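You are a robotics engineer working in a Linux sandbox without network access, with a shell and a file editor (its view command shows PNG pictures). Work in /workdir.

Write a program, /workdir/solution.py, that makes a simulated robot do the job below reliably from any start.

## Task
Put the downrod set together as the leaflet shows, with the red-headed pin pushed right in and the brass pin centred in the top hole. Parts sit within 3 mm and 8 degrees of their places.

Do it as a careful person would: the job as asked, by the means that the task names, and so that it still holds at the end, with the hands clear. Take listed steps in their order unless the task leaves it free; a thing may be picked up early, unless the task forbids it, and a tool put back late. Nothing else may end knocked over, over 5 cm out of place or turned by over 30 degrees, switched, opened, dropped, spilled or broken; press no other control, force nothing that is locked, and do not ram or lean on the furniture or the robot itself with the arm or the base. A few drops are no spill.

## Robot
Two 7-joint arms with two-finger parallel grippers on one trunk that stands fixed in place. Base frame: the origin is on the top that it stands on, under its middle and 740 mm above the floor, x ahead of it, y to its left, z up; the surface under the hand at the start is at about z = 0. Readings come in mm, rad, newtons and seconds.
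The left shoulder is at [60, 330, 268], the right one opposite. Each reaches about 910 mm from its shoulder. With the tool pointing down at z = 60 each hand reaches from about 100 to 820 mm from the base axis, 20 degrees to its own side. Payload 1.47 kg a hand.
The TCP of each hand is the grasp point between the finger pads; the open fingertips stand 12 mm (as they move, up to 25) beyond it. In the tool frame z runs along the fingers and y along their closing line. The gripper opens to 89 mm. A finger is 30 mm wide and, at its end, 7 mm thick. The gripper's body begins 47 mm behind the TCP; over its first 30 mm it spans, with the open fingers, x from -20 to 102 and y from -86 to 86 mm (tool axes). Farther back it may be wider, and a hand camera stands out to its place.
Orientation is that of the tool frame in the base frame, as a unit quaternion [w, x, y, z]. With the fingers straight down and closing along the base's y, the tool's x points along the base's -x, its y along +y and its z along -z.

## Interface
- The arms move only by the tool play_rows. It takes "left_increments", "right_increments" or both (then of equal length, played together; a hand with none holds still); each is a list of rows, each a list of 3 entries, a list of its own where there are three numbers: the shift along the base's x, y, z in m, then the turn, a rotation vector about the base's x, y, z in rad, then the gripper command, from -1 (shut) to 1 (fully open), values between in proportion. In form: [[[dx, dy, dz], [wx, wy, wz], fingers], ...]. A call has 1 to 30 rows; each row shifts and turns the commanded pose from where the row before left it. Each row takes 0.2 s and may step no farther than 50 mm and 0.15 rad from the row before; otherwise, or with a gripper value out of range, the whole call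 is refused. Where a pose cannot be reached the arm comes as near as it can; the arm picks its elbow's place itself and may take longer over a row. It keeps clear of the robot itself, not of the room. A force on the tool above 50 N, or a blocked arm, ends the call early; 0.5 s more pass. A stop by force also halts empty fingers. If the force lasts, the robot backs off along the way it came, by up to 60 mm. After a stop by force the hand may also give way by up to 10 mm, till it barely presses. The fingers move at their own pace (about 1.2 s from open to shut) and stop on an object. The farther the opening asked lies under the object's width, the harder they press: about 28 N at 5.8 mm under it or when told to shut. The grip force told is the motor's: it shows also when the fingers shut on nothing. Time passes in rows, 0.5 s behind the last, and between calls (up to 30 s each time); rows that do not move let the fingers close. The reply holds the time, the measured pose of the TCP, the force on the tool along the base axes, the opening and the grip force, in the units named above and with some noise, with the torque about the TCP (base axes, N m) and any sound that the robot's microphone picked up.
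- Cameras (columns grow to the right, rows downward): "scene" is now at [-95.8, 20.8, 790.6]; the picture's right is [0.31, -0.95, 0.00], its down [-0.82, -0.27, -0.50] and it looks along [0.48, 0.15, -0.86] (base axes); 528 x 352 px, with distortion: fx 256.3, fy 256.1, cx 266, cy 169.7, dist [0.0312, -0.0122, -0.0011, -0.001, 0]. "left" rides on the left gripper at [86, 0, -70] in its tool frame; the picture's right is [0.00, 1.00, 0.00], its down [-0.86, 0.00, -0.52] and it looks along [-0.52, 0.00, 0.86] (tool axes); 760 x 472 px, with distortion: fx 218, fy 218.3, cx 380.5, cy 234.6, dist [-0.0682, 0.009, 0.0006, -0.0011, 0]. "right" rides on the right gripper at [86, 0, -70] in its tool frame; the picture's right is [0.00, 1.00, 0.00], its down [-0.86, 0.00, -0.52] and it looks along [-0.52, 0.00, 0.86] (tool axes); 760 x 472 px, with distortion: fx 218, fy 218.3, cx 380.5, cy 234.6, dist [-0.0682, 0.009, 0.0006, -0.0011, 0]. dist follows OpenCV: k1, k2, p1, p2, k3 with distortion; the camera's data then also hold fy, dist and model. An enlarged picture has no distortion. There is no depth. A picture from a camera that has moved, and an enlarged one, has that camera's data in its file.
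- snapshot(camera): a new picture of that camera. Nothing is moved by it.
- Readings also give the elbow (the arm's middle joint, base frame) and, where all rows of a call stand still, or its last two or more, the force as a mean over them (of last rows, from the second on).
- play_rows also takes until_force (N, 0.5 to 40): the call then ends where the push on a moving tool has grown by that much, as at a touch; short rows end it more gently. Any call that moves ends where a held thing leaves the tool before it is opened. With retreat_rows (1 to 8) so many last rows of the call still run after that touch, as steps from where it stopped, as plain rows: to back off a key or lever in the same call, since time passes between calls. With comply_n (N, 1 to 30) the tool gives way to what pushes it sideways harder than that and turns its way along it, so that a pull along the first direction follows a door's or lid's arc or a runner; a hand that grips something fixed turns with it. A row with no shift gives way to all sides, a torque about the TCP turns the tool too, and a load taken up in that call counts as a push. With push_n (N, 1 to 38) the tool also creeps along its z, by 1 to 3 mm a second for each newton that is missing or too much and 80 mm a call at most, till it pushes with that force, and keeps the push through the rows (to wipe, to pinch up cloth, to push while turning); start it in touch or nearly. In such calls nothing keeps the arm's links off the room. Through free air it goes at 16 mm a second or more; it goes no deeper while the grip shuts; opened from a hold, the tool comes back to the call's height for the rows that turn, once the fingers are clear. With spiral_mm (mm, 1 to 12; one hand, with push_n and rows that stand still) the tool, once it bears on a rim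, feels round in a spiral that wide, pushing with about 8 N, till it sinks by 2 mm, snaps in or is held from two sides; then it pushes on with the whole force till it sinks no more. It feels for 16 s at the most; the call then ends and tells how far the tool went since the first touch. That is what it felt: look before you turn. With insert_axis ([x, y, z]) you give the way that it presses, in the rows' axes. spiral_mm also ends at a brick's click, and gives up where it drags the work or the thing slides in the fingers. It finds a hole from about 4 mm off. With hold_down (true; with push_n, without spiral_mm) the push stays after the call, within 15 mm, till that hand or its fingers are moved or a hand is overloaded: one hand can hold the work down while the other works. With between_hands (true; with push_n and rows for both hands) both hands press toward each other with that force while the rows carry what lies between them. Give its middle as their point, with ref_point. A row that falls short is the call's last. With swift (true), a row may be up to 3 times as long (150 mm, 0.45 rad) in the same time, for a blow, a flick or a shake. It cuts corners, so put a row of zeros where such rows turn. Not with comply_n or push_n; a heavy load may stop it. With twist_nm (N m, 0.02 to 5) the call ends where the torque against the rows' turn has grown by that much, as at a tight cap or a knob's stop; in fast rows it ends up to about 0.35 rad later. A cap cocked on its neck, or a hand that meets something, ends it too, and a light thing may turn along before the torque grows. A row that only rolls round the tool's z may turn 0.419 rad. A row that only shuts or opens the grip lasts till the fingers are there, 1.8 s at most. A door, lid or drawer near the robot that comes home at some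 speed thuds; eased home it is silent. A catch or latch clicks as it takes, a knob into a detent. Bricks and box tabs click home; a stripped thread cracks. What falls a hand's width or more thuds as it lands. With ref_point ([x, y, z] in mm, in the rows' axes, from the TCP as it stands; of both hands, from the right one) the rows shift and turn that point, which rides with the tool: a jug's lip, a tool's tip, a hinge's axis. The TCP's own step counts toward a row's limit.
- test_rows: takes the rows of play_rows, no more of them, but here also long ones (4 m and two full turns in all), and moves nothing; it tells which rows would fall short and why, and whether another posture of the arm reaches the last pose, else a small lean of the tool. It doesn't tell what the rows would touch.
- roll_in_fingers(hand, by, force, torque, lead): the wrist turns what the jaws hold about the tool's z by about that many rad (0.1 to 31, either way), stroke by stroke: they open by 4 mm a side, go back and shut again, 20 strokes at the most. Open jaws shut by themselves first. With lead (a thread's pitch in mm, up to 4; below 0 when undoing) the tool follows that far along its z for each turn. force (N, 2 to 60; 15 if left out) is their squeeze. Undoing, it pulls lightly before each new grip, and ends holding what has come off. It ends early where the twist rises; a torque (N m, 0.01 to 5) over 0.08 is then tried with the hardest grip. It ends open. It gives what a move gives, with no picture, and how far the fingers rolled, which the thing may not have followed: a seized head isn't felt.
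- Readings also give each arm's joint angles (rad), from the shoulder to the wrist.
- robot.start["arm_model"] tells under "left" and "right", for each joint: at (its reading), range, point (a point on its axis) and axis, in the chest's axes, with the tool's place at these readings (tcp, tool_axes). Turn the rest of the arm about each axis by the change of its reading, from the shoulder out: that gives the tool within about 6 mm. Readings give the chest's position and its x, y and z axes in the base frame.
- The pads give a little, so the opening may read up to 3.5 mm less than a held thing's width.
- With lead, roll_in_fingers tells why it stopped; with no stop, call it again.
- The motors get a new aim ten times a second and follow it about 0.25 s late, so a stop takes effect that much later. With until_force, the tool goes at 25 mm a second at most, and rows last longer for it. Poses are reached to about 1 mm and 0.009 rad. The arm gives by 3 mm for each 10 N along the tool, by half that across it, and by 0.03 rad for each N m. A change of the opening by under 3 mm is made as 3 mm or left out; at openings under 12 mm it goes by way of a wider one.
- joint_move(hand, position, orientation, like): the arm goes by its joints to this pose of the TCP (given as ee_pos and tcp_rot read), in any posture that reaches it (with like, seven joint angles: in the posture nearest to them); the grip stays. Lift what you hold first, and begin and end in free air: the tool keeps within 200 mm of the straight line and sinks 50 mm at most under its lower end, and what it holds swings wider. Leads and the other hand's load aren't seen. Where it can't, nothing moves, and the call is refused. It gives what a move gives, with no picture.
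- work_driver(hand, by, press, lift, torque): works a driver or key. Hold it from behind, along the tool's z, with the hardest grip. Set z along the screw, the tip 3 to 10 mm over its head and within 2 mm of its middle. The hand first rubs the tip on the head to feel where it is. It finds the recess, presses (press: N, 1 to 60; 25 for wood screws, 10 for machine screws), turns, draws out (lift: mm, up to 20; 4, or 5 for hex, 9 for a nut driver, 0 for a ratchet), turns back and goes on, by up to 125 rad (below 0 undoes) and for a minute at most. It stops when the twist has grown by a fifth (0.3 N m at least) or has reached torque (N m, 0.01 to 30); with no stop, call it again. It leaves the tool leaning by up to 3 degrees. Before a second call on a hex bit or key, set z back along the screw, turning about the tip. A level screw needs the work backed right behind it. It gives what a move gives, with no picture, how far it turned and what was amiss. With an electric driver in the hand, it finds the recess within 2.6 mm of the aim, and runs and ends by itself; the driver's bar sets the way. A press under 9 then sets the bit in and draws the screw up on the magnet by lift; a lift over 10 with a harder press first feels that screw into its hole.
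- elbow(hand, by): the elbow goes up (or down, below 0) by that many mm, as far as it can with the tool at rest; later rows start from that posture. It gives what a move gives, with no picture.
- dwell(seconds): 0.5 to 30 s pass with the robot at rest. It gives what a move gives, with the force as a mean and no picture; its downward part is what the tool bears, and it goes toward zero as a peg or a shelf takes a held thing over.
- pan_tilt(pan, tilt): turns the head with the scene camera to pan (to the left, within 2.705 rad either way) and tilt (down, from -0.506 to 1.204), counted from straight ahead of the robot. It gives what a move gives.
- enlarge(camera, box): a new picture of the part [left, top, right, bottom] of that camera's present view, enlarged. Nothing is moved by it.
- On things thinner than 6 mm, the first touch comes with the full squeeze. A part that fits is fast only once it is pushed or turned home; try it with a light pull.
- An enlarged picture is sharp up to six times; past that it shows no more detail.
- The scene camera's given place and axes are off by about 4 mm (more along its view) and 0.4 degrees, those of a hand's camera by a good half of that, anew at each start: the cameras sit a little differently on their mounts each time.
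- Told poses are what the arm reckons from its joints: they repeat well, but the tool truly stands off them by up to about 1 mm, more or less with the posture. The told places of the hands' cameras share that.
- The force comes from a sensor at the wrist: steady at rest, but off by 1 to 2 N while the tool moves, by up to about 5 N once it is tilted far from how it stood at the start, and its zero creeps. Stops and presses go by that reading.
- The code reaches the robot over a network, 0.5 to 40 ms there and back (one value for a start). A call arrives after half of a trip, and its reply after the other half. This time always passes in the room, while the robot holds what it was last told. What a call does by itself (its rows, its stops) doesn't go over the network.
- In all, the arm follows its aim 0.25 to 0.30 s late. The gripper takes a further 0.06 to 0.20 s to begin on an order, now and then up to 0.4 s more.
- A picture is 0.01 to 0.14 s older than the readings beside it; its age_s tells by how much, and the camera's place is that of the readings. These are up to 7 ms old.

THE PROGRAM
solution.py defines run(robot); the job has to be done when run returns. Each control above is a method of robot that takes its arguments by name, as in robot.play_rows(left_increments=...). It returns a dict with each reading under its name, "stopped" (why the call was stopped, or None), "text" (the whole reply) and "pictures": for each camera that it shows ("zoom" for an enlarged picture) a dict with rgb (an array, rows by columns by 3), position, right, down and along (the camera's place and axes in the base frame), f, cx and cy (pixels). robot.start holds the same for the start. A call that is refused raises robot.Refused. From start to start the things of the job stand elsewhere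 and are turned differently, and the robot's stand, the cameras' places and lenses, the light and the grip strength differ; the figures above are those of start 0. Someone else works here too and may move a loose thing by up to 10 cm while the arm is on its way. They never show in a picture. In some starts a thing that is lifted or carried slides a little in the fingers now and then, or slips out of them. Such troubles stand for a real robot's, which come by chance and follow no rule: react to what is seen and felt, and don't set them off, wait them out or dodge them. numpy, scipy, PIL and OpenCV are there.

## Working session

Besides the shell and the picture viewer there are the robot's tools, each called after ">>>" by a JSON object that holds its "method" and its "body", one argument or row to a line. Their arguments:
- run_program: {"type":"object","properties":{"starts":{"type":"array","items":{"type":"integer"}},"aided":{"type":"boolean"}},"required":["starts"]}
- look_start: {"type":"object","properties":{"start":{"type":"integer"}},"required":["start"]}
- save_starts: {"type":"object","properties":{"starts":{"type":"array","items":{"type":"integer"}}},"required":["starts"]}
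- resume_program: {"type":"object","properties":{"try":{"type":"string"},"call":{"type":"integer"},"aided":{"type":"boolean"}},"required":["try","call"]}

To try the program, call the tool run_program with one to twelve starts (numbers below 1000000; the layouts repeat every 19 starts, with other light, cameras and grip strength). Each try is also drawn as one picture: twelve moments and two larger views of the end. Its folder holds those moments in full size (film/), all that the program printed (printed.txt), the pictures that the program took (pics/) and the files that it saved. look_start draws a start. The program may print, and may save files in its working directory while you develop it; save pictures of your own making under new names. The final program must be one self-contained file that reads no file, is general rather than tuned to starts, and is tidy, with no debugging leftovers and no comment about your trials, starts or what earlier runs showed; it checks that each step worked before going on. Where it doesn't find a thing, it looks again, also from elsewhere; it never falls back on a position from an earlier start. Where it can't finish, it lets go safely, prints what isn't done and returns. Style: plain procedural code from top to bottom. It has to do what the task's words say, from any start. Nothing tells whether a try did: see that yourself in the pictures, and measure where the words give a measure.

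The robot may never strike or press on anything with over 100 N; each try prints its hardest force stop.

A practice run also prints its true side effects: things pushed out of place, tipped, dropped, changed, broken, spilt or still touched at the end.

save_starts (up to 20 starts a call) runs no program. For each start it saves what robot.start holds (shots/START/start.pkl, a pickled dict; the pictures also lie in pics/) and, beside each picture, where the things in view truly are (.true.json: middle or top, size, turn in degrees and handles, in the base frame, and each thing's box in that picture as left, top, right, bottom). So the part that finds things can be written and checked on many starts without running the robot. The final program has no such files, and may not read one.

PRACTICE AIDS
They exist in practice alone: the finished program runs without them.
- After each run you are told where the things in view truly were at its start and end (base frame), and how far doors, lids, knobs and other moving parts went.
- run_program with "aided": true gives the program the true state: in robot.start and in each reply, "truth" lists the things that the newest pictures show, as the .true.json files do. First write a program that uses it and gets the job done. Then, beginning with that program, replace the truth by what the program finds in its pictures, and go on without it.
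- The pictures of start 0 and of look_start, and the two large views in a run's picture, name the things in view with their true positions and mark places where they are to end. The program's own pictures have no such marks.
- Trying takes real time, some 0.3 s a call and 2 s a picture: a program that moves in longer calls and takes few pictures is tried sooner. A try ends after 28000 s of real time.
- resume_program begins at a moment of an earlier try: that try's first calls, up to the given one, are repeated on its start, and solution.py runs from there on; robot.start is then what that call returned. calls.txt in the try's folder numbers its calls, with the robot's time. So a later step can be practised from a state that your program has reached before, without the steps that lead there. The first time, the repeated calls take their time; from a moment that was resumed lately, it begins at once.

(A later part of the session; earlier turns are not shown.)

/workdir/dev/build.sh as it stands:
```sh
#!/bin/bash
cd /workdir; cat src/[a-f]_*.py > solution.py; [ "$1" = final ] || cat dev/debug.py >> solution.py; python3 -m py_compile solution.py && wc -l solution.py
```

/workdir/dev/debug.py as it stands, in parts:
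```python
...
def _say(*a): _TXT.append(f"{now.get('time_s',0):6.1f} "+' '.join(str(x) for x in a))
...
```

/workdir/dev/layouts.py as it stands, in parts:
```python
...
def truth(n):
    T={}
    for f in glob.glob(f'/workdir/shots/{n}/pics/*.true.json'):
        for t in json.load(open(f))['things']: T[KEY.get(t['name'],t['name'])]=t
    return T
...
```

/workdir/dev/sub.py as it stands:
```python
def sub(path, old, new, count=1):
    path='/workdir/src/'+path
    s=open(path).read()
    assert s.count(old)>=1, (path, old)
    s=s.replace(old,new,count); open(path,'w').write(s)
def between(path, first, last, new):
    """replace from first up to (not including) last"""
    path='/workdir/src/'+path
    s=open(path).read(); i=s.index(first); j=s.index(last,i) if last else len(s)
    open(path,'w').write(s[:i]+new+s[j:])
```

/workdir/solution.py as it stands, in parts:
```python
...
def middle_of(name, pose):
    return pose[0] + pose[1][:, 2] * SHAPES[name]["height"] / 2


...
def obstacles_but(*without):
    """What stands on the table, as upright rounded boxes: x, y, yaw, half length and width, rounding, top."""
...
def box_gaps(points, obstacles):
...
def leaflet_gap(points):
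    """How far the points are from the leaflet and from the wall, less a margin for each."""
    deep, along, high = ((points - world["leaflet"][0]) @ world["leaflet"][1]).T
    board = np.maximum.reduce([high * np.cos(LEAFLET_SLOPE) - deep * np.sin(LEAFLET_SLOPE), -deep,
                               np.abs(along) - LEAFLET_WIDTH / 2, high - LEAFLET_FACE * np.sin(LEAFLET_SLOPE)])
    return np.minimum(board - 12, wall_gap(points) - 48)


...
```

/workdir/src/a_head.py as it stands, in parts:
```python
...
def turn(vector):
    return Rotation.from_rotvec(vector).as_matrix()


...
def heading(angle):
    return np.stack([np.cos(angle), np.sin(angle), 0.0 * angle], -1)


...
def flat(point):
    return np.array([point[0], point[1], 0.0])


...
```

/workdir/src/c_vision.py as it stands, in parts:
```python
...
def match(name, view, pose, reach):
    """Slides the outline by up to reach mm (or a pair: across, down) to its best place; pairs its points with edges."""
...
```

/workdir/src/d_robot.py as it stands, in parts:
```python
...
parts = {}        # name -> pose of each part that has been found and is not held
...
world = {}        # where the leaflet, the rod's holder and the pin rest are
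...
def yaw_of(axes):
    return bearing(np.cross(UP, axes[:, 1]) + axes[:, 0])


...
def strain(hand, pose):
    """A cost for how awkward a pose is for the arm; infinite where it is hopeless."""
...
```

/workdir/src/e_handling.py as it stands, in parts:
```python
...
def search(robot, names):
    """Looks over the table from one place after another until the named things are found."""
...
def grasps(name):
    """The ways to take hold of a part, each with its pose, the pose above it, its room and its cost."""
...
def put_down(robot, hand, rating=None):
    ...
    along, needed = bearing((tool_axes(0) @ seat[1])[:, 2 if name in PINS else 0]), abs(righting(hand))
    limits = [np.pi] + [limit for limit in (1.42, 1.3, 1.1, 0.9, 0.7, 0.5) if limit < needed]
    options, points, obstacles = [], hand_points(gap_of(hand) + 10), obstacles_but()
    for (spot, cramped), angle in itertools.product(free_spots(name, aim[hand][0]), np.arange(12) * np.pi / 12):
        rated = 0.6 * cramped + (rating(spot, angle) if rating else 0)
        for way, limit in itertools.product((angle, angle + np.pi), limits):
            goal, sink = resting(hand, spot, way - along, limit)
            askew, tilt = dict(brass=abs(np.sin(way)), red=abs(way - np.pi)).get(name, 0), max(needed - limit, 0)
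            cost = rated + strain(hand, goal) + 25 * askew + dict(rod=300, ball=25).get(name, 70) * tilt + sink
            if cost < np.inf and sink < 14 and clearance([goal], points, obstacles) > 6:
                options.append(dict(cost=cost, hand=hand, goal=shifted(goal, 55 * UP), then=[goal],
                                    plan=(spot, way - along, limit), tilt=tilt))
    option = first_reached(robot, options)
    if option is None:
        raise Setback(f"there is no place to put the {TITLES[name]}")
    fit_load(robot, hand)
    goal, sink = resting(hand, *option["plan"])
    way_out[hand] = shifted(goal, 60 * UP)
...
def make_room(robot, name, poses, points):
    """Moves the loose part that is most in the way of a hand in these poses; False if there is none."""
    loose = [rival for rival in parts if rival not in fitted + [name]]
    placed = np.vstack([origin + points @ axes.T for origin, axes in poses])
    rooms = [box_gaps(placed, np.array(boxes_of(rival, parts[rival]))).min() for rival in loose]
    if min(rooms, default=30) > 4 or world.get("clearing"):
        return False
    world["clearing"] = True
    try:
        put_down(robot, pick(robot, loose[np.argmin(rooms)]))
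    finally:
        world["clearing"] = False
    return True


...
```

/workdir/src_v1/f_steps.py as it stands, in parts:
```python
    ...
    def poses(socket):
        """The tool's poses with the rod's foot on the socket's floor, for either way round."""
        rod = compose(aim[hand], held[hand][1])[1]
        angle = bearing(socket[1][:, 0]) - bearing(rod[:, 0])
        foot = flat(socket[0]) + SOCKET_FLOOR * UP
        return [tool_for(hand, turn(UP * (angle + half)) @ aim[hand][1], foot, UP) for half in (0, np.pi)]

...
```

```bash
cd /workdir && cat > /tmp/b.py <<'E'
import sys; sys.path[:0]=['/workdir','/workdir/dev']
import numpy as np, solution as S
from layouts import truth
T=truth(17); print({k:[int(x) for x in t['centre'][:2]] for k,t in T.items()},T['leaflet']['yaw'])
c=np.array(T['leaflet']['centre']); a=np.radians(T['leaflet']['yaw'])+np.pi/2
S.world['leaflet']=(S.flat(c)-70*S.heading(a),S.turn(S.UP*a))
S.parts['ball']=(np.array([444.9,-62,30.]),S.turn([np.pi,0,0]))
for k in ('rod','cup','cover'): S.parts[k]=(S.flat(T[k]['centre']),S.LEVEL)
for g in sorted(S.grasps('ball'),key=lambda g:g['cost'])[:10]: print(round(g['cost']),round(g['room'],1),g['pose'][0].round(),np.degrees(S.yaw_of(g['pose'][1])).round(),g['pose'][1][:,2].round(2),[round(min(S.strain(h,g['pose']),999)) for h in S.SIDE])
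E
python3 /tmp/b.py; sed -n '44,86p' runs/028_start36/log.txt | grep "scan\|let_go" | cut -c1-250
```

```text
{'coupling': [191, 104], 'rod': [370, 355], 'red': [172, -18], 'cover': [217, 219], 'ring': [345, 209], 'cup': [219, -118], 'ball': [424, 114], 'brass': [333, 136], 'leaflet': [593, 36]} -98.0
87 14.1 [445. -62.  24.] -150.0 [ 0.  0. -1.] [4, 999]
92 8.2 [445. -62.  24.] -60.0 [ 0.  0. -1.] [3, 2]
102 21.8 [445. -62.  24.] 150.0 [ 0.  0. -1.] [999, 2]
102 30.0 [445. -62.  24.] 180.0 [ 0.  0. -1.] [8, 7]
106 1.9 [445. -62.  24.] -120.0 [ 0.  0. -1.] [4, 999]
108 8.2 [445. -62.  24.] 120.0 [ 0.  0. -1.] [999, 2]
122 1.9 [445. -62.  24.] 60.0 [ 0.  0. -1.] [4, 1]
177 0.7 [445. -62.  24.] -90.0 [ 0.  0. -1.] [4, 4]
193 0.7 [445. -62.  24.] 90.0 [ 0.  0. -1.] [8, 1]
225 -3.0 [445. -62.  24.] 30.0 [ 0.  0. -1.] [4, 1]
  97.9   attitude coupling find_fallen<scan # [11] 0.66 mid [291.42  68.14  14.79] axis [ 0.02 -0.    1.  ]
  97.9   scan # 11 {'ring': [343.0, 210.0], 'ball': [421.0, 115.0], 'red': [172.0, -17.0], 'brass': [331.0, 137.0], 'coupling': [291.0, 68.0]} (array([287.6 , -25.57]), 0)
 126.4 l grip<let_go 2 [210.1  79.2  40.4] yaw -45 lean 0 F [0.2, 0.0, -0.3] w 41.6 q [ 1.  -0.2  0.1  2.9  0.   0.4  0.2]  
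 186.4   scan # 24 {'ring': [344.0, 208.0], 'ball': [423.0, 113.0], 'brass': [333.0, 135.0]} (array([287.6 , -25.57]), 0)
```

```bash
cd /workdir && cat >> dev/debug.py <<'E'
_mr=make_room
def make_room(robot,name,poses,points):
    placed=poses[0][0]+points@poses[0][1].T
    _say('  make_room',name,poses[0][0],'leaflet',leaflet_gap(placed).min(),'boxes',box_gaps(placed,obstacles_but(name)).min(0),'low',placed[:,2].min(),{n:middle_of(n,p).round().tolist() for n,p in parts.items()})
    return _mr(robot,name,poses,points)
E
dev/build.sh && cat dev/exp_tumble.py >> solution.py && python3 -m py_compile solution.py
```

```text
2141 solution.py
```

>>> {"method": "run_program", "body": {
  "starts": [36,34,44,30],
  "aided": true
}}

```text
start 36: the program ran to its end; ended at 760 s after 499 calls; force stops 0; side effects: none; picture: runs/030_start36/film.png
truly, at the start (base frame, mm): motor coupling middle [191.0, 104.0, 18.0], turned 108.0 degrees; short downrod middle [370.0, 355.0, 73.0], turned -60.0 degrees; red-headed pin middle [172.0, -18.0, 5.0], turned 27.0 degrees; coupling cover middle [217.0, 219.0, 23.0], turned 30.0 degrees; trim ring middle [345.0, 209.0, 6.0], turned -10.0 degrees; ceiling cup middle [219.0, -118.0, 23.0], turned 66.0 degrees; hanger ball middle [424.0, 114.0, 15.0], turned -2.0 degrees; brass pin middle [333.0, 136.0, 3.0], turned -95.0 degrees; downrod leaflet middle [593.0, 36.0, 133.0], turned -98.0 degrees
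truly, at the end (base frame, mm): motor coupling middle [199.0, 89.0, 18.0], turned 29.0 degrees; short downrod middle [350.0, -110.0, 73.0], turned -90.0 degrees; red-headed pin middle [172.0, -18.0, 5.0], turned 27.0 degrees; coupling cover middle [217.0, 219.0, 23.0], turned 30.0 degrees; trim ring middle [346.0, 212.0, 6.0], turned -11.0 degrees; ceiling cup middle [219.0, -118.0, 23.0], turned 66.0 degrees; hanger ball middle [380.0, 70.0, 15.0], turned 2.0 degrees; brass pin middle [293.0, 135.0, 3.0], turned -90.0 degrees
ball ['axis [ 0. -0.  1.]'] takes 1 ok 38s
ball setback: the hanger ball slipped out of the fingers
ball setback: the hanger ball slipped out of the fingers
ball ['axis [-0.01 -0.   -1.  ]'] takes 6 ok 210s
ball ['axis [-0. -0.  1.]'] takes 1 ok 41s
ball ['axis [-0.59  0.74  0.32]'] takes 2 ok 74s
ball ['axis [-0. -0. -1.]'] takes 2 ok 101s
rod (before drop) the rod slipped out of the fingers
rod [] takes 1 ok 32s

start 34: the program ran to its end; ended at 762 s after 493 calls; force stops 0; side effects: none; picture: runs/030_start34/film.png
truly, at the start (base frame, mm): motor coupling middle [367.0, 138.0, 18.0], turned -14.0 degrees; short downrod middle [320.0, 405.0, 73.0], turned -60.0 degrees; red-headed pin middle [203.0, -74.0, 5.0], turned -59.0 degrees; coupling cover middle [190.0, 187.0, 23.0], turned -55.0 degrees; trim ring middle [86.0, 153.0, 6.0], turned -11.0 degrees; ceiling cup middle [93.0, -118.0, 23.0], turned 94.0 degrees; hanger ball middle [383.0, -8.0, 15.0], turned 18.0 degrees; brass pin middle [274.0, 128.0, 3.0], turned -62.0 degrees; downrod leaflet middle [579.0, 168.0, 133.0], turned -92.0 degrees
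truly, at the end (base frame, mm): motor coupling middle [310.0, -140.0, 18.0], turned -60.0 degrees; short downrod middle [351.0, 31.0, 73.0], turned -75.0 degrees; red-headed pin middle [203.0, -74.0, 5.0], turned -59.0 degrees; coupling cover middle [189.0, 186.0, 23.0], turned -55.0 degrees; trim ring middle [86.0, 153.0, 6.0], turned -11.0 degrees; ceiling cup middle [93.0, -118.0, 23.0], turned 94.0 degrees; hanger ball middle [340.0, 161.0, 15.0], turned 144.0 degrees; brass pin middle [266.0, 124.0, 3.0], turned -61.0 degrees
ball ['axis [0.19 0.93 0.32]'] takes 2 ok 78s
ball ['axis [-0.  0.  1.]'] takes 1 ok 33s
ball (before drop) the hanger ball slipped out of the fingers
ball ['axis [ 0. -0. -1.]'] takes 2 ok 75s
ball (before drop) the hanger ball slipped out of the fingers
ball ['axis [ 0.  0. -1.]'] takes 2 ok 78s
ball ['axis [0.41 0.85 0.32]'] takes 2 ok 84s
rod ['axis [0.72 0.69 0.  ]'] takes 2 ok 71s

start 44: the program ran to its end; ended at 316 s after 193 calls; force stops 0; side effects: none; picture: runs/030_start44/film.png
truly, at the start (base frame, mm): motor coupling middle [439.0, -144.0, 18.0], turned 145.0 degrees; short downrod middle [223.0, 18.0, 73.0], turned -15.0 degrees; red-headed pin middle [322.0, -409.0, 5.0], turned 17.0 degrees; coupling cover middle [184.0, -273.0, 23.0], turned -128.0 degrees; trim ring middle [320.0, -35.0, 6.0], turned -58.0 degrees; ceiling cup middle [525.0, -385.0, 23.0], turned 124.0 degrees; hanger ball middle [557.0, -522.0, 15.0], turned 147.0 degrees; brass pin middle [310.0, -245.0, 3.0], turned 155.0 degrees; downrod leaflet middle [491.0, 63.0, 133.0], turned -46.0 degrees
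truly, at the end (base frame, mm): motor coupling middle [230.0, -120.0, 18.0], turned 135.0 degrees; short downrod middle [223.0, 18.0, 73.0], turned -15.0 degrees; red-headed pin middle [322.0, -409.0, 5.0], turned 17.0 degrees; coupling cover middle [184.0, -273.0, 23.0], turned -128.0 degrees; trim ring middle [320.0, -35.0, 6.0], turned -58.0 degrees; ceiling cup middle [525.0, -385.0, 23.0], turned 124.0 degrees; hanger ball middle [315.0, -49.0, 26.0], turned -37.0 degrees; brass pin middle [310.0, -245.0, 3.0], turned 155.0 degrees; downrod leaflet middle [491.0, 63.0, 133.0], turned -46.0 degrees
ball setback: there is no room to take the hanger ball
ball setback: there is no room to take the hanger ball
ball setback: there is no room to take the hanger ball
ball GAVE UP
ball ['axis [-0.06 -0.06 -1.  ]'] FAILED

start 30: the program ran to its end; ended at 1251 s after 714 calls; force stops 0; side effects: none; picture: runs/030_start30/film.png
truly, at the start (base frame, mm): motor coupling middle [137.0, -241.0, 18.0], turned 30.0 degrees; short downrod middle [152.0, 88.0, 73.0], turned -15.0 degrees; red-headed pin middle [211.0, -294.0, 5.0], turned -128.0 degrees; coupling cover middle [195.0, -91.0, 23.0], turned -93.0 degrees; trim ring middle [288.0, 4.0, 6.0], turned -46.0 degrees; ceiling cup middle [517.0, -367.0, 23.0], turned 84.0 degrees; hanger ball middle [466.0, -169.0, 15.0], turned -73.0 degrees; brass pin middle [395.0, -121.0, 3.0], turned 17.0 degrees; downrod leaflet middle [526.0, 68.0, 133.0], turned -44.0 degrees
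truly, at the end (base frame, mm): motor coupling middle [296.0, -114.0, 18.0], turned 45.0 degrees; short downrod middle [331.0, 30.0, 73.0], turned 47.0 degrees; red-headed pin middle [211.0, -294.0, 5.0], turned -128.0 degrees; coupling cover middle [249.0, 71.0, 23.0], turned -63.0 degrees; trim ring middle [287.0, 4.0, 6.0], turned -46.0 degrees; ceiling cup middle [517.0, -367.0, 23.0], turned 84.0 degrees; hanger ball middle [210.0, -40.0, 15.0], turned 152.0 degrees; brass pin middle [395.0, -121.0, 3.0], turned 17.0 degrees; downrod leaflet middle [526.0, 68.0, 133.0], turned -44.0 degrees
ball ['axis [-0.65  0.69  0.33]'] takes 2 ok 102s
ball ['axis [ 0.   -0.01  1.  ]'] takes 1 ok 36s
ball ['axis [ 0.   -0.95  0.32]'] takes 2 ok 123s
ball ['axis [-0.  0.  1.]'] takes 1 ok 31s
ball setback: could not get the right hold of the hanger ball
ball ['axis [-0. -0. -1.]'] takes 11 ok 605s
rod ['axis [ 0.95 -0.32  0.01]'] takes 2 ok 94s
```

```bash
cd /workdir && grep -A40 "== DROP ball" runs/030_start44/log.txt | grep -v " move<\| grip<" | tail -28 | cut -c1-330; grep -n "make_room\|unwind" runs/030_start*/log.txt | cut -c1-260; echo; grep "take ball\|attitude ball measure.*,\|SETBACK\|DROP\|feel<put_down" runs/030_start30/log.txt | tail -62 | cut -c1-150
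```

```text
 172.6 r search<pick 6 [ 556.8 -522.   260.7] yaw -0 lean 0 F [-0.5, 0.3, 0.0] w 64.7 q [-0.   0.2 -0.4  1.7  0.1  1.2 -0.4]  
 172.6   attitude ball find_fallen<scan # [24] 0.79 mid [ 478.01 -561.63   15.2 ] axis [-0.01 -0.01  1.  ]
 172.6   scan # 24 {'cup': [526.0, -384.0], 'ball': [478.0, -562.0]} (array([ 436.85, -308.14]), 45)
 177.1 r approach<close_in 6 [ 448.  -613.2  186. ] yaw -30 lean 0 F [-0.1, 0.3, -0.5] w 64.7 q [-0.2  0.1 -0.5  2.1  0.1  1.  -0.1]  
 178.0   attitude ball find_fallen<scan # [25] 0.77 mid [ 478.43 -561.83   15.05] axis [-0. -0.  1.]
 178.0   scan # 25 {'ball': [478.0, -562.0]} (array([ 436.85, -308.14]), 45)
 178.0   attitude ball measure<close_in # [26] 0.69 mid [ 478.23 -561.95   15.03] axis [-0.    0.01  1.  ]
 178.0   fit ball measure<close_in # [26] 0.68 at [ 478.2  -561.84    0.  ] d [-0.05  0.23  0.  ] rot [0. 0. 0.] yaw -1.3
 183.8 r approach<close_in 4 [ 478.3 -562.5   86.4] yaw -30 lean 0 F [-0.2, 0.6, -0.1] w 64.7 q [-0.1  0.3 -0.4  2.2  0.2  0.7 -0.1]  
 184.7   attitude ball measure<close_in # [26, 27] 0.67 mid [ 478.48 -562.2    16.  ] axis [-0.01  0.    1.  ]
 184.7   fit ball measure<close_in # [27] 0.65 at [ 477.82 -561.77    0.  ] d [-0.77  0.5   0.  ] rot [0. 0. 0.] yaw -1.2
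 184.7   take ball {'cost': 0.0, 'room': 30.0, 'direct': 1.0}
 190.5 r feel<take 10 [ 477.9 -561.4   41.4] yaw -30 lean 0 F [-0.6, 0.6, -0.1] w 64.7 q [-0.1  0.4 -0.4  2.2  0.2  0.6 -0.1]  
 199.5 r run 21 [ 389.7 -119.8  109.1] yaw -53 lean 51 F [-0.3, 0.1, -0.4] w 45.5 q [ 0.2  0.2 -0.   2.2  0.8  1.3  0.6]  
 205.0 r recover<again 4 [ 390.3 -119.8  280.2] yaw -53 lean 51 F [-0.2, -0.2, -0.5] w 87.6 q [ 0.2 -0.  -0.1  2.1  0.7  1.6  0.9]  
 205.0   attitude ball find_fallen<scan # [28] 0.74 mid [307.69 -41.87  15.58] axis [-0.02  0.01 -1.  ]
 205.0   scan # 28 {} (array([ 436.85, -308.14]), 45)
 209.5 r search<recover 10 [ 390.1 -119.7  260.1] yaw 0 lean 0 F [-0.3, 0.7, 0.1] w 87.6 q [ 0.4 -0.3  0.1  2.2  0.   1.2  0.5]  
 209.5   attitude ball find_fallen<scan # [29] 0.79 mid [309.18 -46.28  15.28] axis [ 0.01  0.   -1.  ]
 209.5   scan # 29 {'brass': [310.0, -244.0], 'red': [322.0, -410.0]} (array([ 434.94, -306.19]), 45)
 214.6 r search<recover 12 [ 390.2 -119.6  259.9] yaw 86 lean 0 F [-0.3, 0.5, -0.4] w 87.9 q [ 0.6 -0.3 -0.   2.2 -0.   1.2 -0.9]  
 214.6   attitude ball find_fallen<scan # [30] 0.70 mid [311.46 -49.02  15.3 ] axis [-0.01  0.01 -1.  ]
 214.6   scan # 30 {'brass': [309.0, -244.0], 'ball': [316.0, -49.0]} (array([ 433.6 , -305.42]), 45)
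 218.8 r approach<close_in 6 [358.5 -90.5 186.3] yaw 45 lean 0 F [-0.3, 0.9, -0.4] w 64.7 q [ 0.6 -0.2  0.1  2.4  0.   1.  -0.1]  
 218.8   attitude ball find_fallen<scan # [31] 0.71 mid [309.49 -49.78  15.2 ] axis [-0.02 -0.   -1.  ]
 218.8   scan # 31 {'brass': [312.0, -245.0]} (array([ 434.55, -305.75]), 44)
 218.8   attitude ball measure<close_in # [32] 0.49 mid [309.34 -50.36  17.03] axis [-0.06 -0.06 -1.  ]
 228.6 r park<approach 27 [ 371.3 -548.   340.3] yaw -150 lean 0 F [-0.4, 0.4, -0.7] w 19.5 q [-0.3 -0.3 -0.2  2.1 -0.1  1.4  2.1]  
runs/030_start30/log.txt:251: 362.0   make_room ball [235.29 -45.99  37.86] leaflet 147.30078161588543 boxes [120.97 314.73 326.88 163.79 162.79  -4.64  -0.44  15.45  15.78 115.24 102.5  112.05 112.85 274.72 274.72  28.77  35.33 102.55  82.77 109.65 109.4  131
runs/030_start30/log.txt:262: 378.1   fit cover put_down<make_room # [55] 0.62 at [195.32 -90.9   45.37] d [-0.16 -0.13 -0.12] rot [ 0.09 -0.71 -0.  ] yaw -0.0
runs/030_start30/log.txt:263: 381.5 l put_down<make_room 11 [249.7  70.2 115.2] yaw -60 lean 1 F [-0.1, 0.3, -0.9] w 34.0 q [ 0.7 -0.3  0.3  2.7  0.1  0.7 -0.2]  
runs/030_start30/log.txt:264: 381.5   fit cover put_down<make_room # [56] 0.64 at [249.99  70.14  55.48] d [-0.01  0.02 -0.  ] rot [-0.02 -0.    0.  ] yaw 29.9
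runs/030_start34/log.txt:127: 285.4 l unwind<pick 12 [350.8  -0.7 380.8] yaw -140 lean 0 F [-0.6, -0.5, 0.2] w 54.2 q [ 2.5  0.4 -2.   1.7  0.4  1.6 -1.9]  
runs/030_start34/log.txt:364: 516.4 l unwind<pick 12 [349.8  -0.4 379.7] yaw 42 lean 0 F [-0.7, 0.1, 0.1] w 54.9 q [-1.2  0.2  2.2  1.7 -0.2  1.5  1.7]  
runs/030_start34/log.txt:442: 598.6 l unwind<pick 8 [350.7  -1.2 380.8] yaw 66 lean 0 F [-0.8, 0.2, -0.1] w 87.5 q [ 2.5  0.4 -2.   1.7  0.4  1.6  1.7]  
runs/030_start44/log.txt:132: 236.4   make_room ball [312.18 -52.83  30.22] leaflet 74.65489198471249 boxes [187.82 326.   336.13 239.43 196.14   8.66   9.19 150.28 154.45  26.78  27.58 133.2  282.42 263.34 263.34  53.17  54.92  38.8   31.2  167.57 198.17 218.
runs/030_start44/log.txt:151: 271.2   make_room ball [314.24 -48.94  31.43] leaflet 54.04287591769811 boxes [196.97 300.31 303.33 257.88 266.8    4.75   5.33 180.11 185.35  41.52  42.32 164.63 305.48 296.1  296.1   35.84  46.55  44.82  32.8  203.92 229.34 249.
runs/030_start44/log.txt:171: 306.1   make_room ball [314.44 -49.33  30.82] leaflet 53.86918296395959 boxes [197.22 300.55 303.76 257.56 266.62   4.79   5.38 179.66 184.94  40.84  41.64 163.54 304.91 295.55 295.55  35.53  46.21  44.22  32.05 203.33 228.69 248.

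 229.2   attitude ball measure<close_in # [31, 32] 0.70 mid [251.97  69.45  15.82] axis [ 0.   -0.01  1.  ]
 229.2   take ball {'cost': 0.0, 'room': 23.2, 'direct': 1.0}
 248.2 r feel<put_down 11 [249.9  69.   42.3] yaw 69 lean 0 F [-0.1, -0.1, -0.1] w 45.6 q [ 0.7  0.3  0.4  2.3 -0.2  0.6  0.1]  
 251.6 == DROP ball
 258.6   take ball {'cost': 0.0, 'room': 16.6, 'direct': 1.0}
 288.0   attitude ball measure<close_in # [40, 41] 0.60 mid [215.24  88.77  16.42] axis [ 0.   -0.01  1.  ]
 288.0   take ball {'cost': 9.2, 'room': 4.5, 'direct': 1.0}
 306.7 r feel<put_down 10 [250.3  70.1  41.2] yaw 63 lean 0 F [-0.1, 0.0, 0.3] w 45.6 q [ 0.6  0.3  0.5  2.3 -0.3  0.6  0.2]  
 310.2 == DROP ball
 316.8   take ball {'cost': 0.6, 'room': 15.2, 'direct': 1.0}
 362.0   attitude ball measure<close_in # [50, 51] 0.67 mid [235.27 -33.28  21.41] axis [ 0.   -0.95  0.32]
 385.7 l feel<put_down 10 [249.7  70.5  60.1] yaw -60 lean 1 F [0.0, 0.1, -0.4] w 34.0 q [ 0.7 -0.2  0.3  2.8  0.1  0.5 -0.2]  
 397.6   attitude ball measure<close_in # [58, 59] 0.67 mid [235.24 -33.53  21.56] axis [ 0.   -0.95  0.32]
 397.6   take ball {'cost': 4.8, 'room': 15.6, 'direct': 0.0}
 421.9 l feel<put_down 11 [207.7 -38.6  41.7] yaw -43 lean 29 F [0.3, 0.3, -0.4] w 43.9 q [ 0.1  0.2  1.   2.6 -1.8  0.3  2. ]  
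 436.3   attitude ball measure<close_in # [64, 65] 0.70 mid [202.92 -32.56  15.98] axis [-0.    0.01  1.  ]
 436.3   take ball {'cost': 0.0, 'room': 30.0, 'direct': 1.0}
 452.2 l feel<put_down 10 [209.8 -40.2  41.2] yaw -75 lean 0 F [0.3, 0.1, 0.3] w 44.9 q [ 1.1  0.1  0.1  2.5 -0.   0.5 -0.1] stopped in row 12 (left h
 455.7 == DROP ball
 460.9   take ball {'cost': 0.0, 'room': 28.3, 'direct': 1.0}
 484.0   attitude ball measure<close_in # [73, 74] 0.71 mid [212.65 -39.01  16.34] axis [-0.    0.01  1.  ]
 484.0   take ball {'cost': 0.0, 'room': 25.8, 'direct': 1.0}
 500.1 l feel<put_down 10 [210.1 -39.5  41.3] yaw -74 lean 1 F [-0.3, 0.2, 0.3] w 44.9 q [ 1.   0.1  0.1  2.5 -0.   0.5 -0.1] stopped in row 12 (left 
 503.6 == DROP ball
 508.8   take ball {'cost': 0.0, 'room': 28.0, 'direct': 1.0}
 534.4   attitude ball measure<close_in # [82, 83] 0.70 mid [150.16 -65.63  15.41] axis [-0.   -0.01 -1.  ]
 534.4   take ball {'cost': 85.5, 'room': 30.0, 'direct': 0.0}
 564.6 l feel<put_down 11 [164.9 -48.8  32.4] yaw -168 lean 28 F [-0.1, 0.1, -0.6] w 45.1 q [ 1.   0.2  0.1  2.4  0.7  0.8 -2.4]  
 587.7   attitude ball measure<close_in # [88, 89] 0.71 mid [149.19 -57.49  15.13] axis [ 0. -0. -1.]
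 587.7   take ball {'cost': 85.5, 'room': 30.0, 'direct': 0.0}
 618.7 l feel<put_down 10 [164.6 -48.3  32.1] yaw -160 lean 29 F [-0.1, -0.1, -0.4] w 44.9 q [ 0.9  0.2  0.2  2.5  0.8  0.7 -2.3]  
 642.9   attitude ball measure<close_in # [94, 95] 0.71 mid [155.14 -51.35  14.82] axis [ 0. -0. -1.]
 642.9   take ball {'cost': 85.5, 'room': 30.0, 'direct': 0.0}
 676.0 l feel<put_down 10 [165.  -49.2  31.4] yaw -166 lean 29 F [-0.1, -0.5, 1.1] w 45.1 q [ 0.6  0.3  0.5  2.4  0.6  0.7 -2.3]  
 699.9   attitude ball measure<close_in # [100, 101] 0.71 mid [147.4  -47.84  14.88] axis [-0. -0. -1.]
 699.9   take ball {'cost': 85.5, 'room': 30.0, 'direct': 0.0}
 731.6 l feel<put_down 10 [164.3 -49.   32. ] yaw -159 lean 29 F [0.0, 0.2, 0.2] w 45.1 q [ 1.1  0.2  0.   2.4  0.8  0.7 -2.4]  
 759.4   attitude ball measure<close_in # [106, 107] 0.70 mid [150.86 -54.28  14.93] axis [-0.   -0.01 -1.  ]
 759.4   take ball {'cost': 85.5, 'room': 30.0, 'direct': 0.0}
 794.8 l feel<put_down 11 [165.  -49.2  31.7] yaw -166 lean 28 F [0.0, -0.7, 1.4] w 45.6 q [ 0.7  0.3  0.4  2.4  0.6  0.7 -2.3]  
 818.8   attitude ball measure<close_in # [112, 113] 0.71 mid [151.02 -57.01  14.7 ] axis [ 0. -0. -1.]
 818.8   take ball {'cost': 85.5, 'room': 30.0, 'direct': 0.0}
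 848.3 l feel<put_down 11 [164.  -49.6  33.1] yaw -168 lean 29 F [-0.1, 0.1, -0.1] w 45.1 q [ 1.1  0.2 -0.   2.4  0.7  0.8 -2.4]  
 874.2   attitude ball measure<close_in # [118, 119] 0.70 mid [147.95 -59.39  14.74] axis [ 0. -0. -1.]
 874.2   take ball {'cost': 85.5, 'room': 30.0, 'direct': 0.0}
 883.6 !! SETBACK could not get the right hold of the hanger ball
 914.6 l feel<put_down 11 [146.6 -74.3  33. ] yaw 148 lean 51 F [-0.3, 0.2, 0.6] w 45.1 q [ 0.9  0.7  0.3  1.7  0.3  1.5 -2.7]  
 940.8   attitude ball measure<close_in # [126, 127] 0.71 mid [114.9  -62.33  14.57] axis [ 0.   -0.01 -1.  ]
 940.8   take ball {'cost': 85.4, 'room': 18.3, 'direct': 0.0}
 972.1 l feel<put_down 10 [163.7 -49.2  32.3] yaw -166 lean 29 F [0.1, -0.1, -0.1] w 44.4 q [ 1.2  0.2 -0.1  2.4  0.8  0.8 -2.4]  
 995.1   attitude ball measure<close_in # [132, 133] 0.71 mid [156.35 -51.49  14.53] axis [ 0. -0. -1.]
 995.1   take ball {'cost': 85.5, 'room': 30.0, 'direct': 0.0}
1030.2 l feel<put_down 11 [146.6 -76.5  30.8] yaw 135 lean 63 F [-0.2, 0.1, 1.7] w 45.6 q [ 0.9  1.   0.3  1.4  0.1  1.8 -2.7]  
1065.5   attitude ball measure<close_in # [138, 139] 0.63 mid [156.26 -78.97  21.62] axis [-0.77  0.56  0.31]
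1065.5   take ball {'cost': 12.9, 'room': 12.6, 'direct': 0.0}
1085.4 r feel<put_down 10 [211.1 -42.2  34.3] yaw 167 lean 63 F [0.3, 0.1, 1.4] w 43.9 q [ 0.9  0.5 -0.3  2.2  0.8  1.5 -2.9]  
1106.2   attitude ball measure<close_in # [144, 145] 0.62 mid [200.48 -39.16  16.33] axis [ 0.   -0.01  1.  ]
1106.2   take ball {'cost': 0.0, 'room': 30.0, 'direct': 1.0}
1121.7 r feel<put_down 10 [209.4 -40.6  41.4] yaw 60 lean 1 F [0.8, 0.2, 1.8] w 45.6 q [ 1.2 -0.1 -0.1  2.7 -0.   0.5  0.1] stopped in row 12 (right h
1125.2 == DROP rod
1210.5 r feel<put_down 11 [343.   16.8 116.8] yaw 135 lean 73 F [0.3, -0.1, -0.4] w 20.4 q [ 0.1  0.5  0.3  2.1  1.   1.4 -2.6]  
1239.9 r feel<put_down 11 [330.   29.6 138.2] yaw 60 lean 0 F [1.1, 0.5, 0.0] w 20.8 q [ 0.   0.1  0.9  2.3 -0.1  0.8 -0.1]  
```

```bash
cd /workdir && python3 - <<'E'
import glob,re,numpy as np
for d in sorted(glob.glob('runs/02[4-9]_*')+glob.glob('runs/03*')):
    try: L=open(d+'/log.txt').read().split('\n')
    except: continue
    g=None
    for i,l in enumerate(L):
        m=re.match(r'\s*([\d.]+) ([lr]) (\S+) (\d+) \[(.*?)\]',l)
        if not m: 
            if ' take ' in l: name=l.split()[2]
            continue
        p=np.array(m[5].split(),float)
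        if m[3]=='grip<take': g=(float(m[1]),p); n=0; continue
        if g is None: continue
        n+=1
        if 'left the tool' in l or (i+1<len(L) and 'slipped' in L[i+1] and 'SETBACK' in L[i+1]):
            print(d[5:],name,m[3],'call',n,'dt %.1f'%(float(m[1])-g[0]),'moved',(p-g[1]).round().astype(int).tolist(),re.search(r'row \d+|$',l)[0],'of',m[4]); g=None
E
```

```text
025_start19 coupling put_down<set_coupling call 2 dt 6.0 moved [-3, -47, 87] row 6 of 21
025_start19 coupling move<back_off call 1 dt 1.7 moved [0, 0, 45] row 5 of 3
025_start19 cover thread<step call 2 dt 7.6 moved [165, -319, 187] row 28 of 42
025_start20 coupling put_down<set_coupling call 2 dt 6.8 moved [-36, -142, 62] row 11 of 20
025_start20 cover thread<step call 2 dt 4.0 moved [-25, -132, 104] row 9 of 20
025_start20 ring thread<step call 2 dt 7.3 moved [136, -471, 142] row 26 of 37
025_start24 ring move<back_off call 1 dt 1.5 moved [0, 0, 46] row 5 of 3
025_start24 brass move<back_off call 1 dt 1.9 moved [0, 0, 45] row 6 of 4
026_start29 ball move<back_off call 1 dt 1.2 moved [1, 1, 44] row 5 of 4
026_start29 ball thread<step call 2 dt 3.9 moved [-36, 181, 120] row 9 of 16
026_start29 ball put_down<fetch call 2 dt 5.8 moved [9, 27, 92] row 11 of 23
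026_start31 coupling put_down<set_coupling call 2 dt 6.2 moved [-2, -96, 61] row 8 of 15
026_start31 coupling put_down<set_coupling call 2 dt 6.8 moved [-43, -146, 59] row 10 of 10
026_start31 ring thread<step call 2 dt 3.3 moved [57, -54, 92] row 6 of 13
026_start31 ring move<back_off call 1 dt 1.5 moved [0, 0, 45] row 5 of 3
026_start31 brass move<back_off call 1 dt 1.4 moved [0, 0, 45] row 5 of 3
026_start34 cover move<back_off call 1 dt 1.3 moved [0, 0, 45] row 5 of 3
026_start34 ball move<back_off call 1 dt 1.4 moved [0, -1, 46] row 6 of 4
026_start34 ball thread<step call 2 dt 3.1 moved [-62, -45, 122] row 5 of 8
026_start36 ball move<back_off call 1 dt 1.4 moved [0, 0, 45] row 5 of 3
026_start36 ball put_down<fetch call 12 dt 35.7 moved [-108, -222, 162] row 6 of 8
027_start26 ball recover<persist call 98 dt 227.8 moved [-106, 58, 235] row 8 of 8
027_start26 ball put_down<fetch call 51 dt 124.5 moved [124, 33, 136] row 5 of 8
027_start26 cup move<back_off call 1 dt 1.3 moved [0, 0, 45] row 5 of 3
028_start26 ball move<back_off call 1 dt 1.3 moved [0, 0, 45] row 5 of 4
028_start34 coupling move<back_off call 1 dt 1.3 moved [0, 0, 45] row 5 of 3
028_start34 ball move<back_off call 1 dt 1.6 moved [0, 0, 45] row 5 of 3
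028_start34 ball put_down<fetch call 2 dt 4.3 moved [0, -1, 63] row 7 of 30
028_start36 cup put_down<make_room call 2 dt 3.0 moved [22, -53, 56] row 4 of 2
028_start36 brass put_down<make_room call 2 dt 5.3 moved [21, -79, 56] row 16 of 14
028_start36 ring put_down<make_room call 2 dt 4.3 moved [-1, -42, 123] row 10 of 12
029_start39 red fit_pin<step call 2 dt 6.3 moved [79, -294, 161] row 21 of 26
029_start39 ring thread<step call 2 dt 3.2 moved [61, -38, 75] row 5 of 35
029_start39 cup thread<step call 2 dt 3.1 moved [-3, -52, 123] row 5 of 7
029_start40 coupling put_down<set_coupling call 2 dt 5.6 moved [69, -37, 62] row 6 of 15
029_start40 ball thread<step call 2 dt 3.3 moved [58, -48, 80] row 7 of 25
029_start43 brass fit_pin<step call 2 dt 4.6 moved [-12, 174, 137] row 13 of 15
029_start43 brass fit_pin<step call 2 dt 4.4 moved [4, 170, 137] row 13 of 15
029_start44 rod move<back_off call 1 dt 1.2 moved [0, 0, 46] row 5 of 3
029_start44 red fit_pin<step call 2 dt 11.1 moved [-64, 220, 164] row 12 of 50
029_start44 red fit_pin<step call 2 dt 4.7 moved [-24, -10, 164] row 13 of 38
029_start44 cup move<back_off call 1 dt 1.6 moved [0, 0, 45] row 6 of 4
029_start44 ball move<back_off call 1 dt 1.6 moved [0, 0, 45] row 5 of 3
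029_start44 ball thread<step call 2 dt 5.3 moved [-102, 30, 147] row 14 of 18
029_start50 rod fit_rod<step call 2 dt 4.1 moved [81, -186, 65] row 10 of 20
029_start50 rod move<back_off call 1 dt 1.3 moved [0, 0, 45] row 5 of 3
030_start34 ball run call 2 dt 4.9 moved [0, 0, 78] row 16 of 14
030_start34 ball run call 2 dt 2.8 moved [0, 0, 64] row 5 of 16
030_start36 ball move<back_off call 1 dt 1.3 moved [0, 0, 45] row 5 of 3
030_start36 ball put_down<again call 2 dt 4.0 moved [1, 0, 63] row 5 of 8
030_start36 rod move<back_off call 1 dt 1.5 moved [0, 0, 45] row 5 of 3
```

```bash
cd /workdir && PYTHONPATH=dev python3 - <<'E'
from sub import *
sub('e_handling.py','''            cost = rated + strain(hand, goal) + 25 * askew + dict(rod=300, ball=25).get(name, 70) * tilt + sink
''','''            falls_back = tilt > 2.1
            cost = (rated + strain(hand, goal) + 25 * askew + sink
                    + dict(rod=300, ball=25).get(name, 70) * tilt + 150 * falls_back)
''')
sub('e_handling.py','min(rooms, default=30) > 4','min(rooms, default=30) > 10')
E
dev/build.sh
```

```text
2143 solution.py
```

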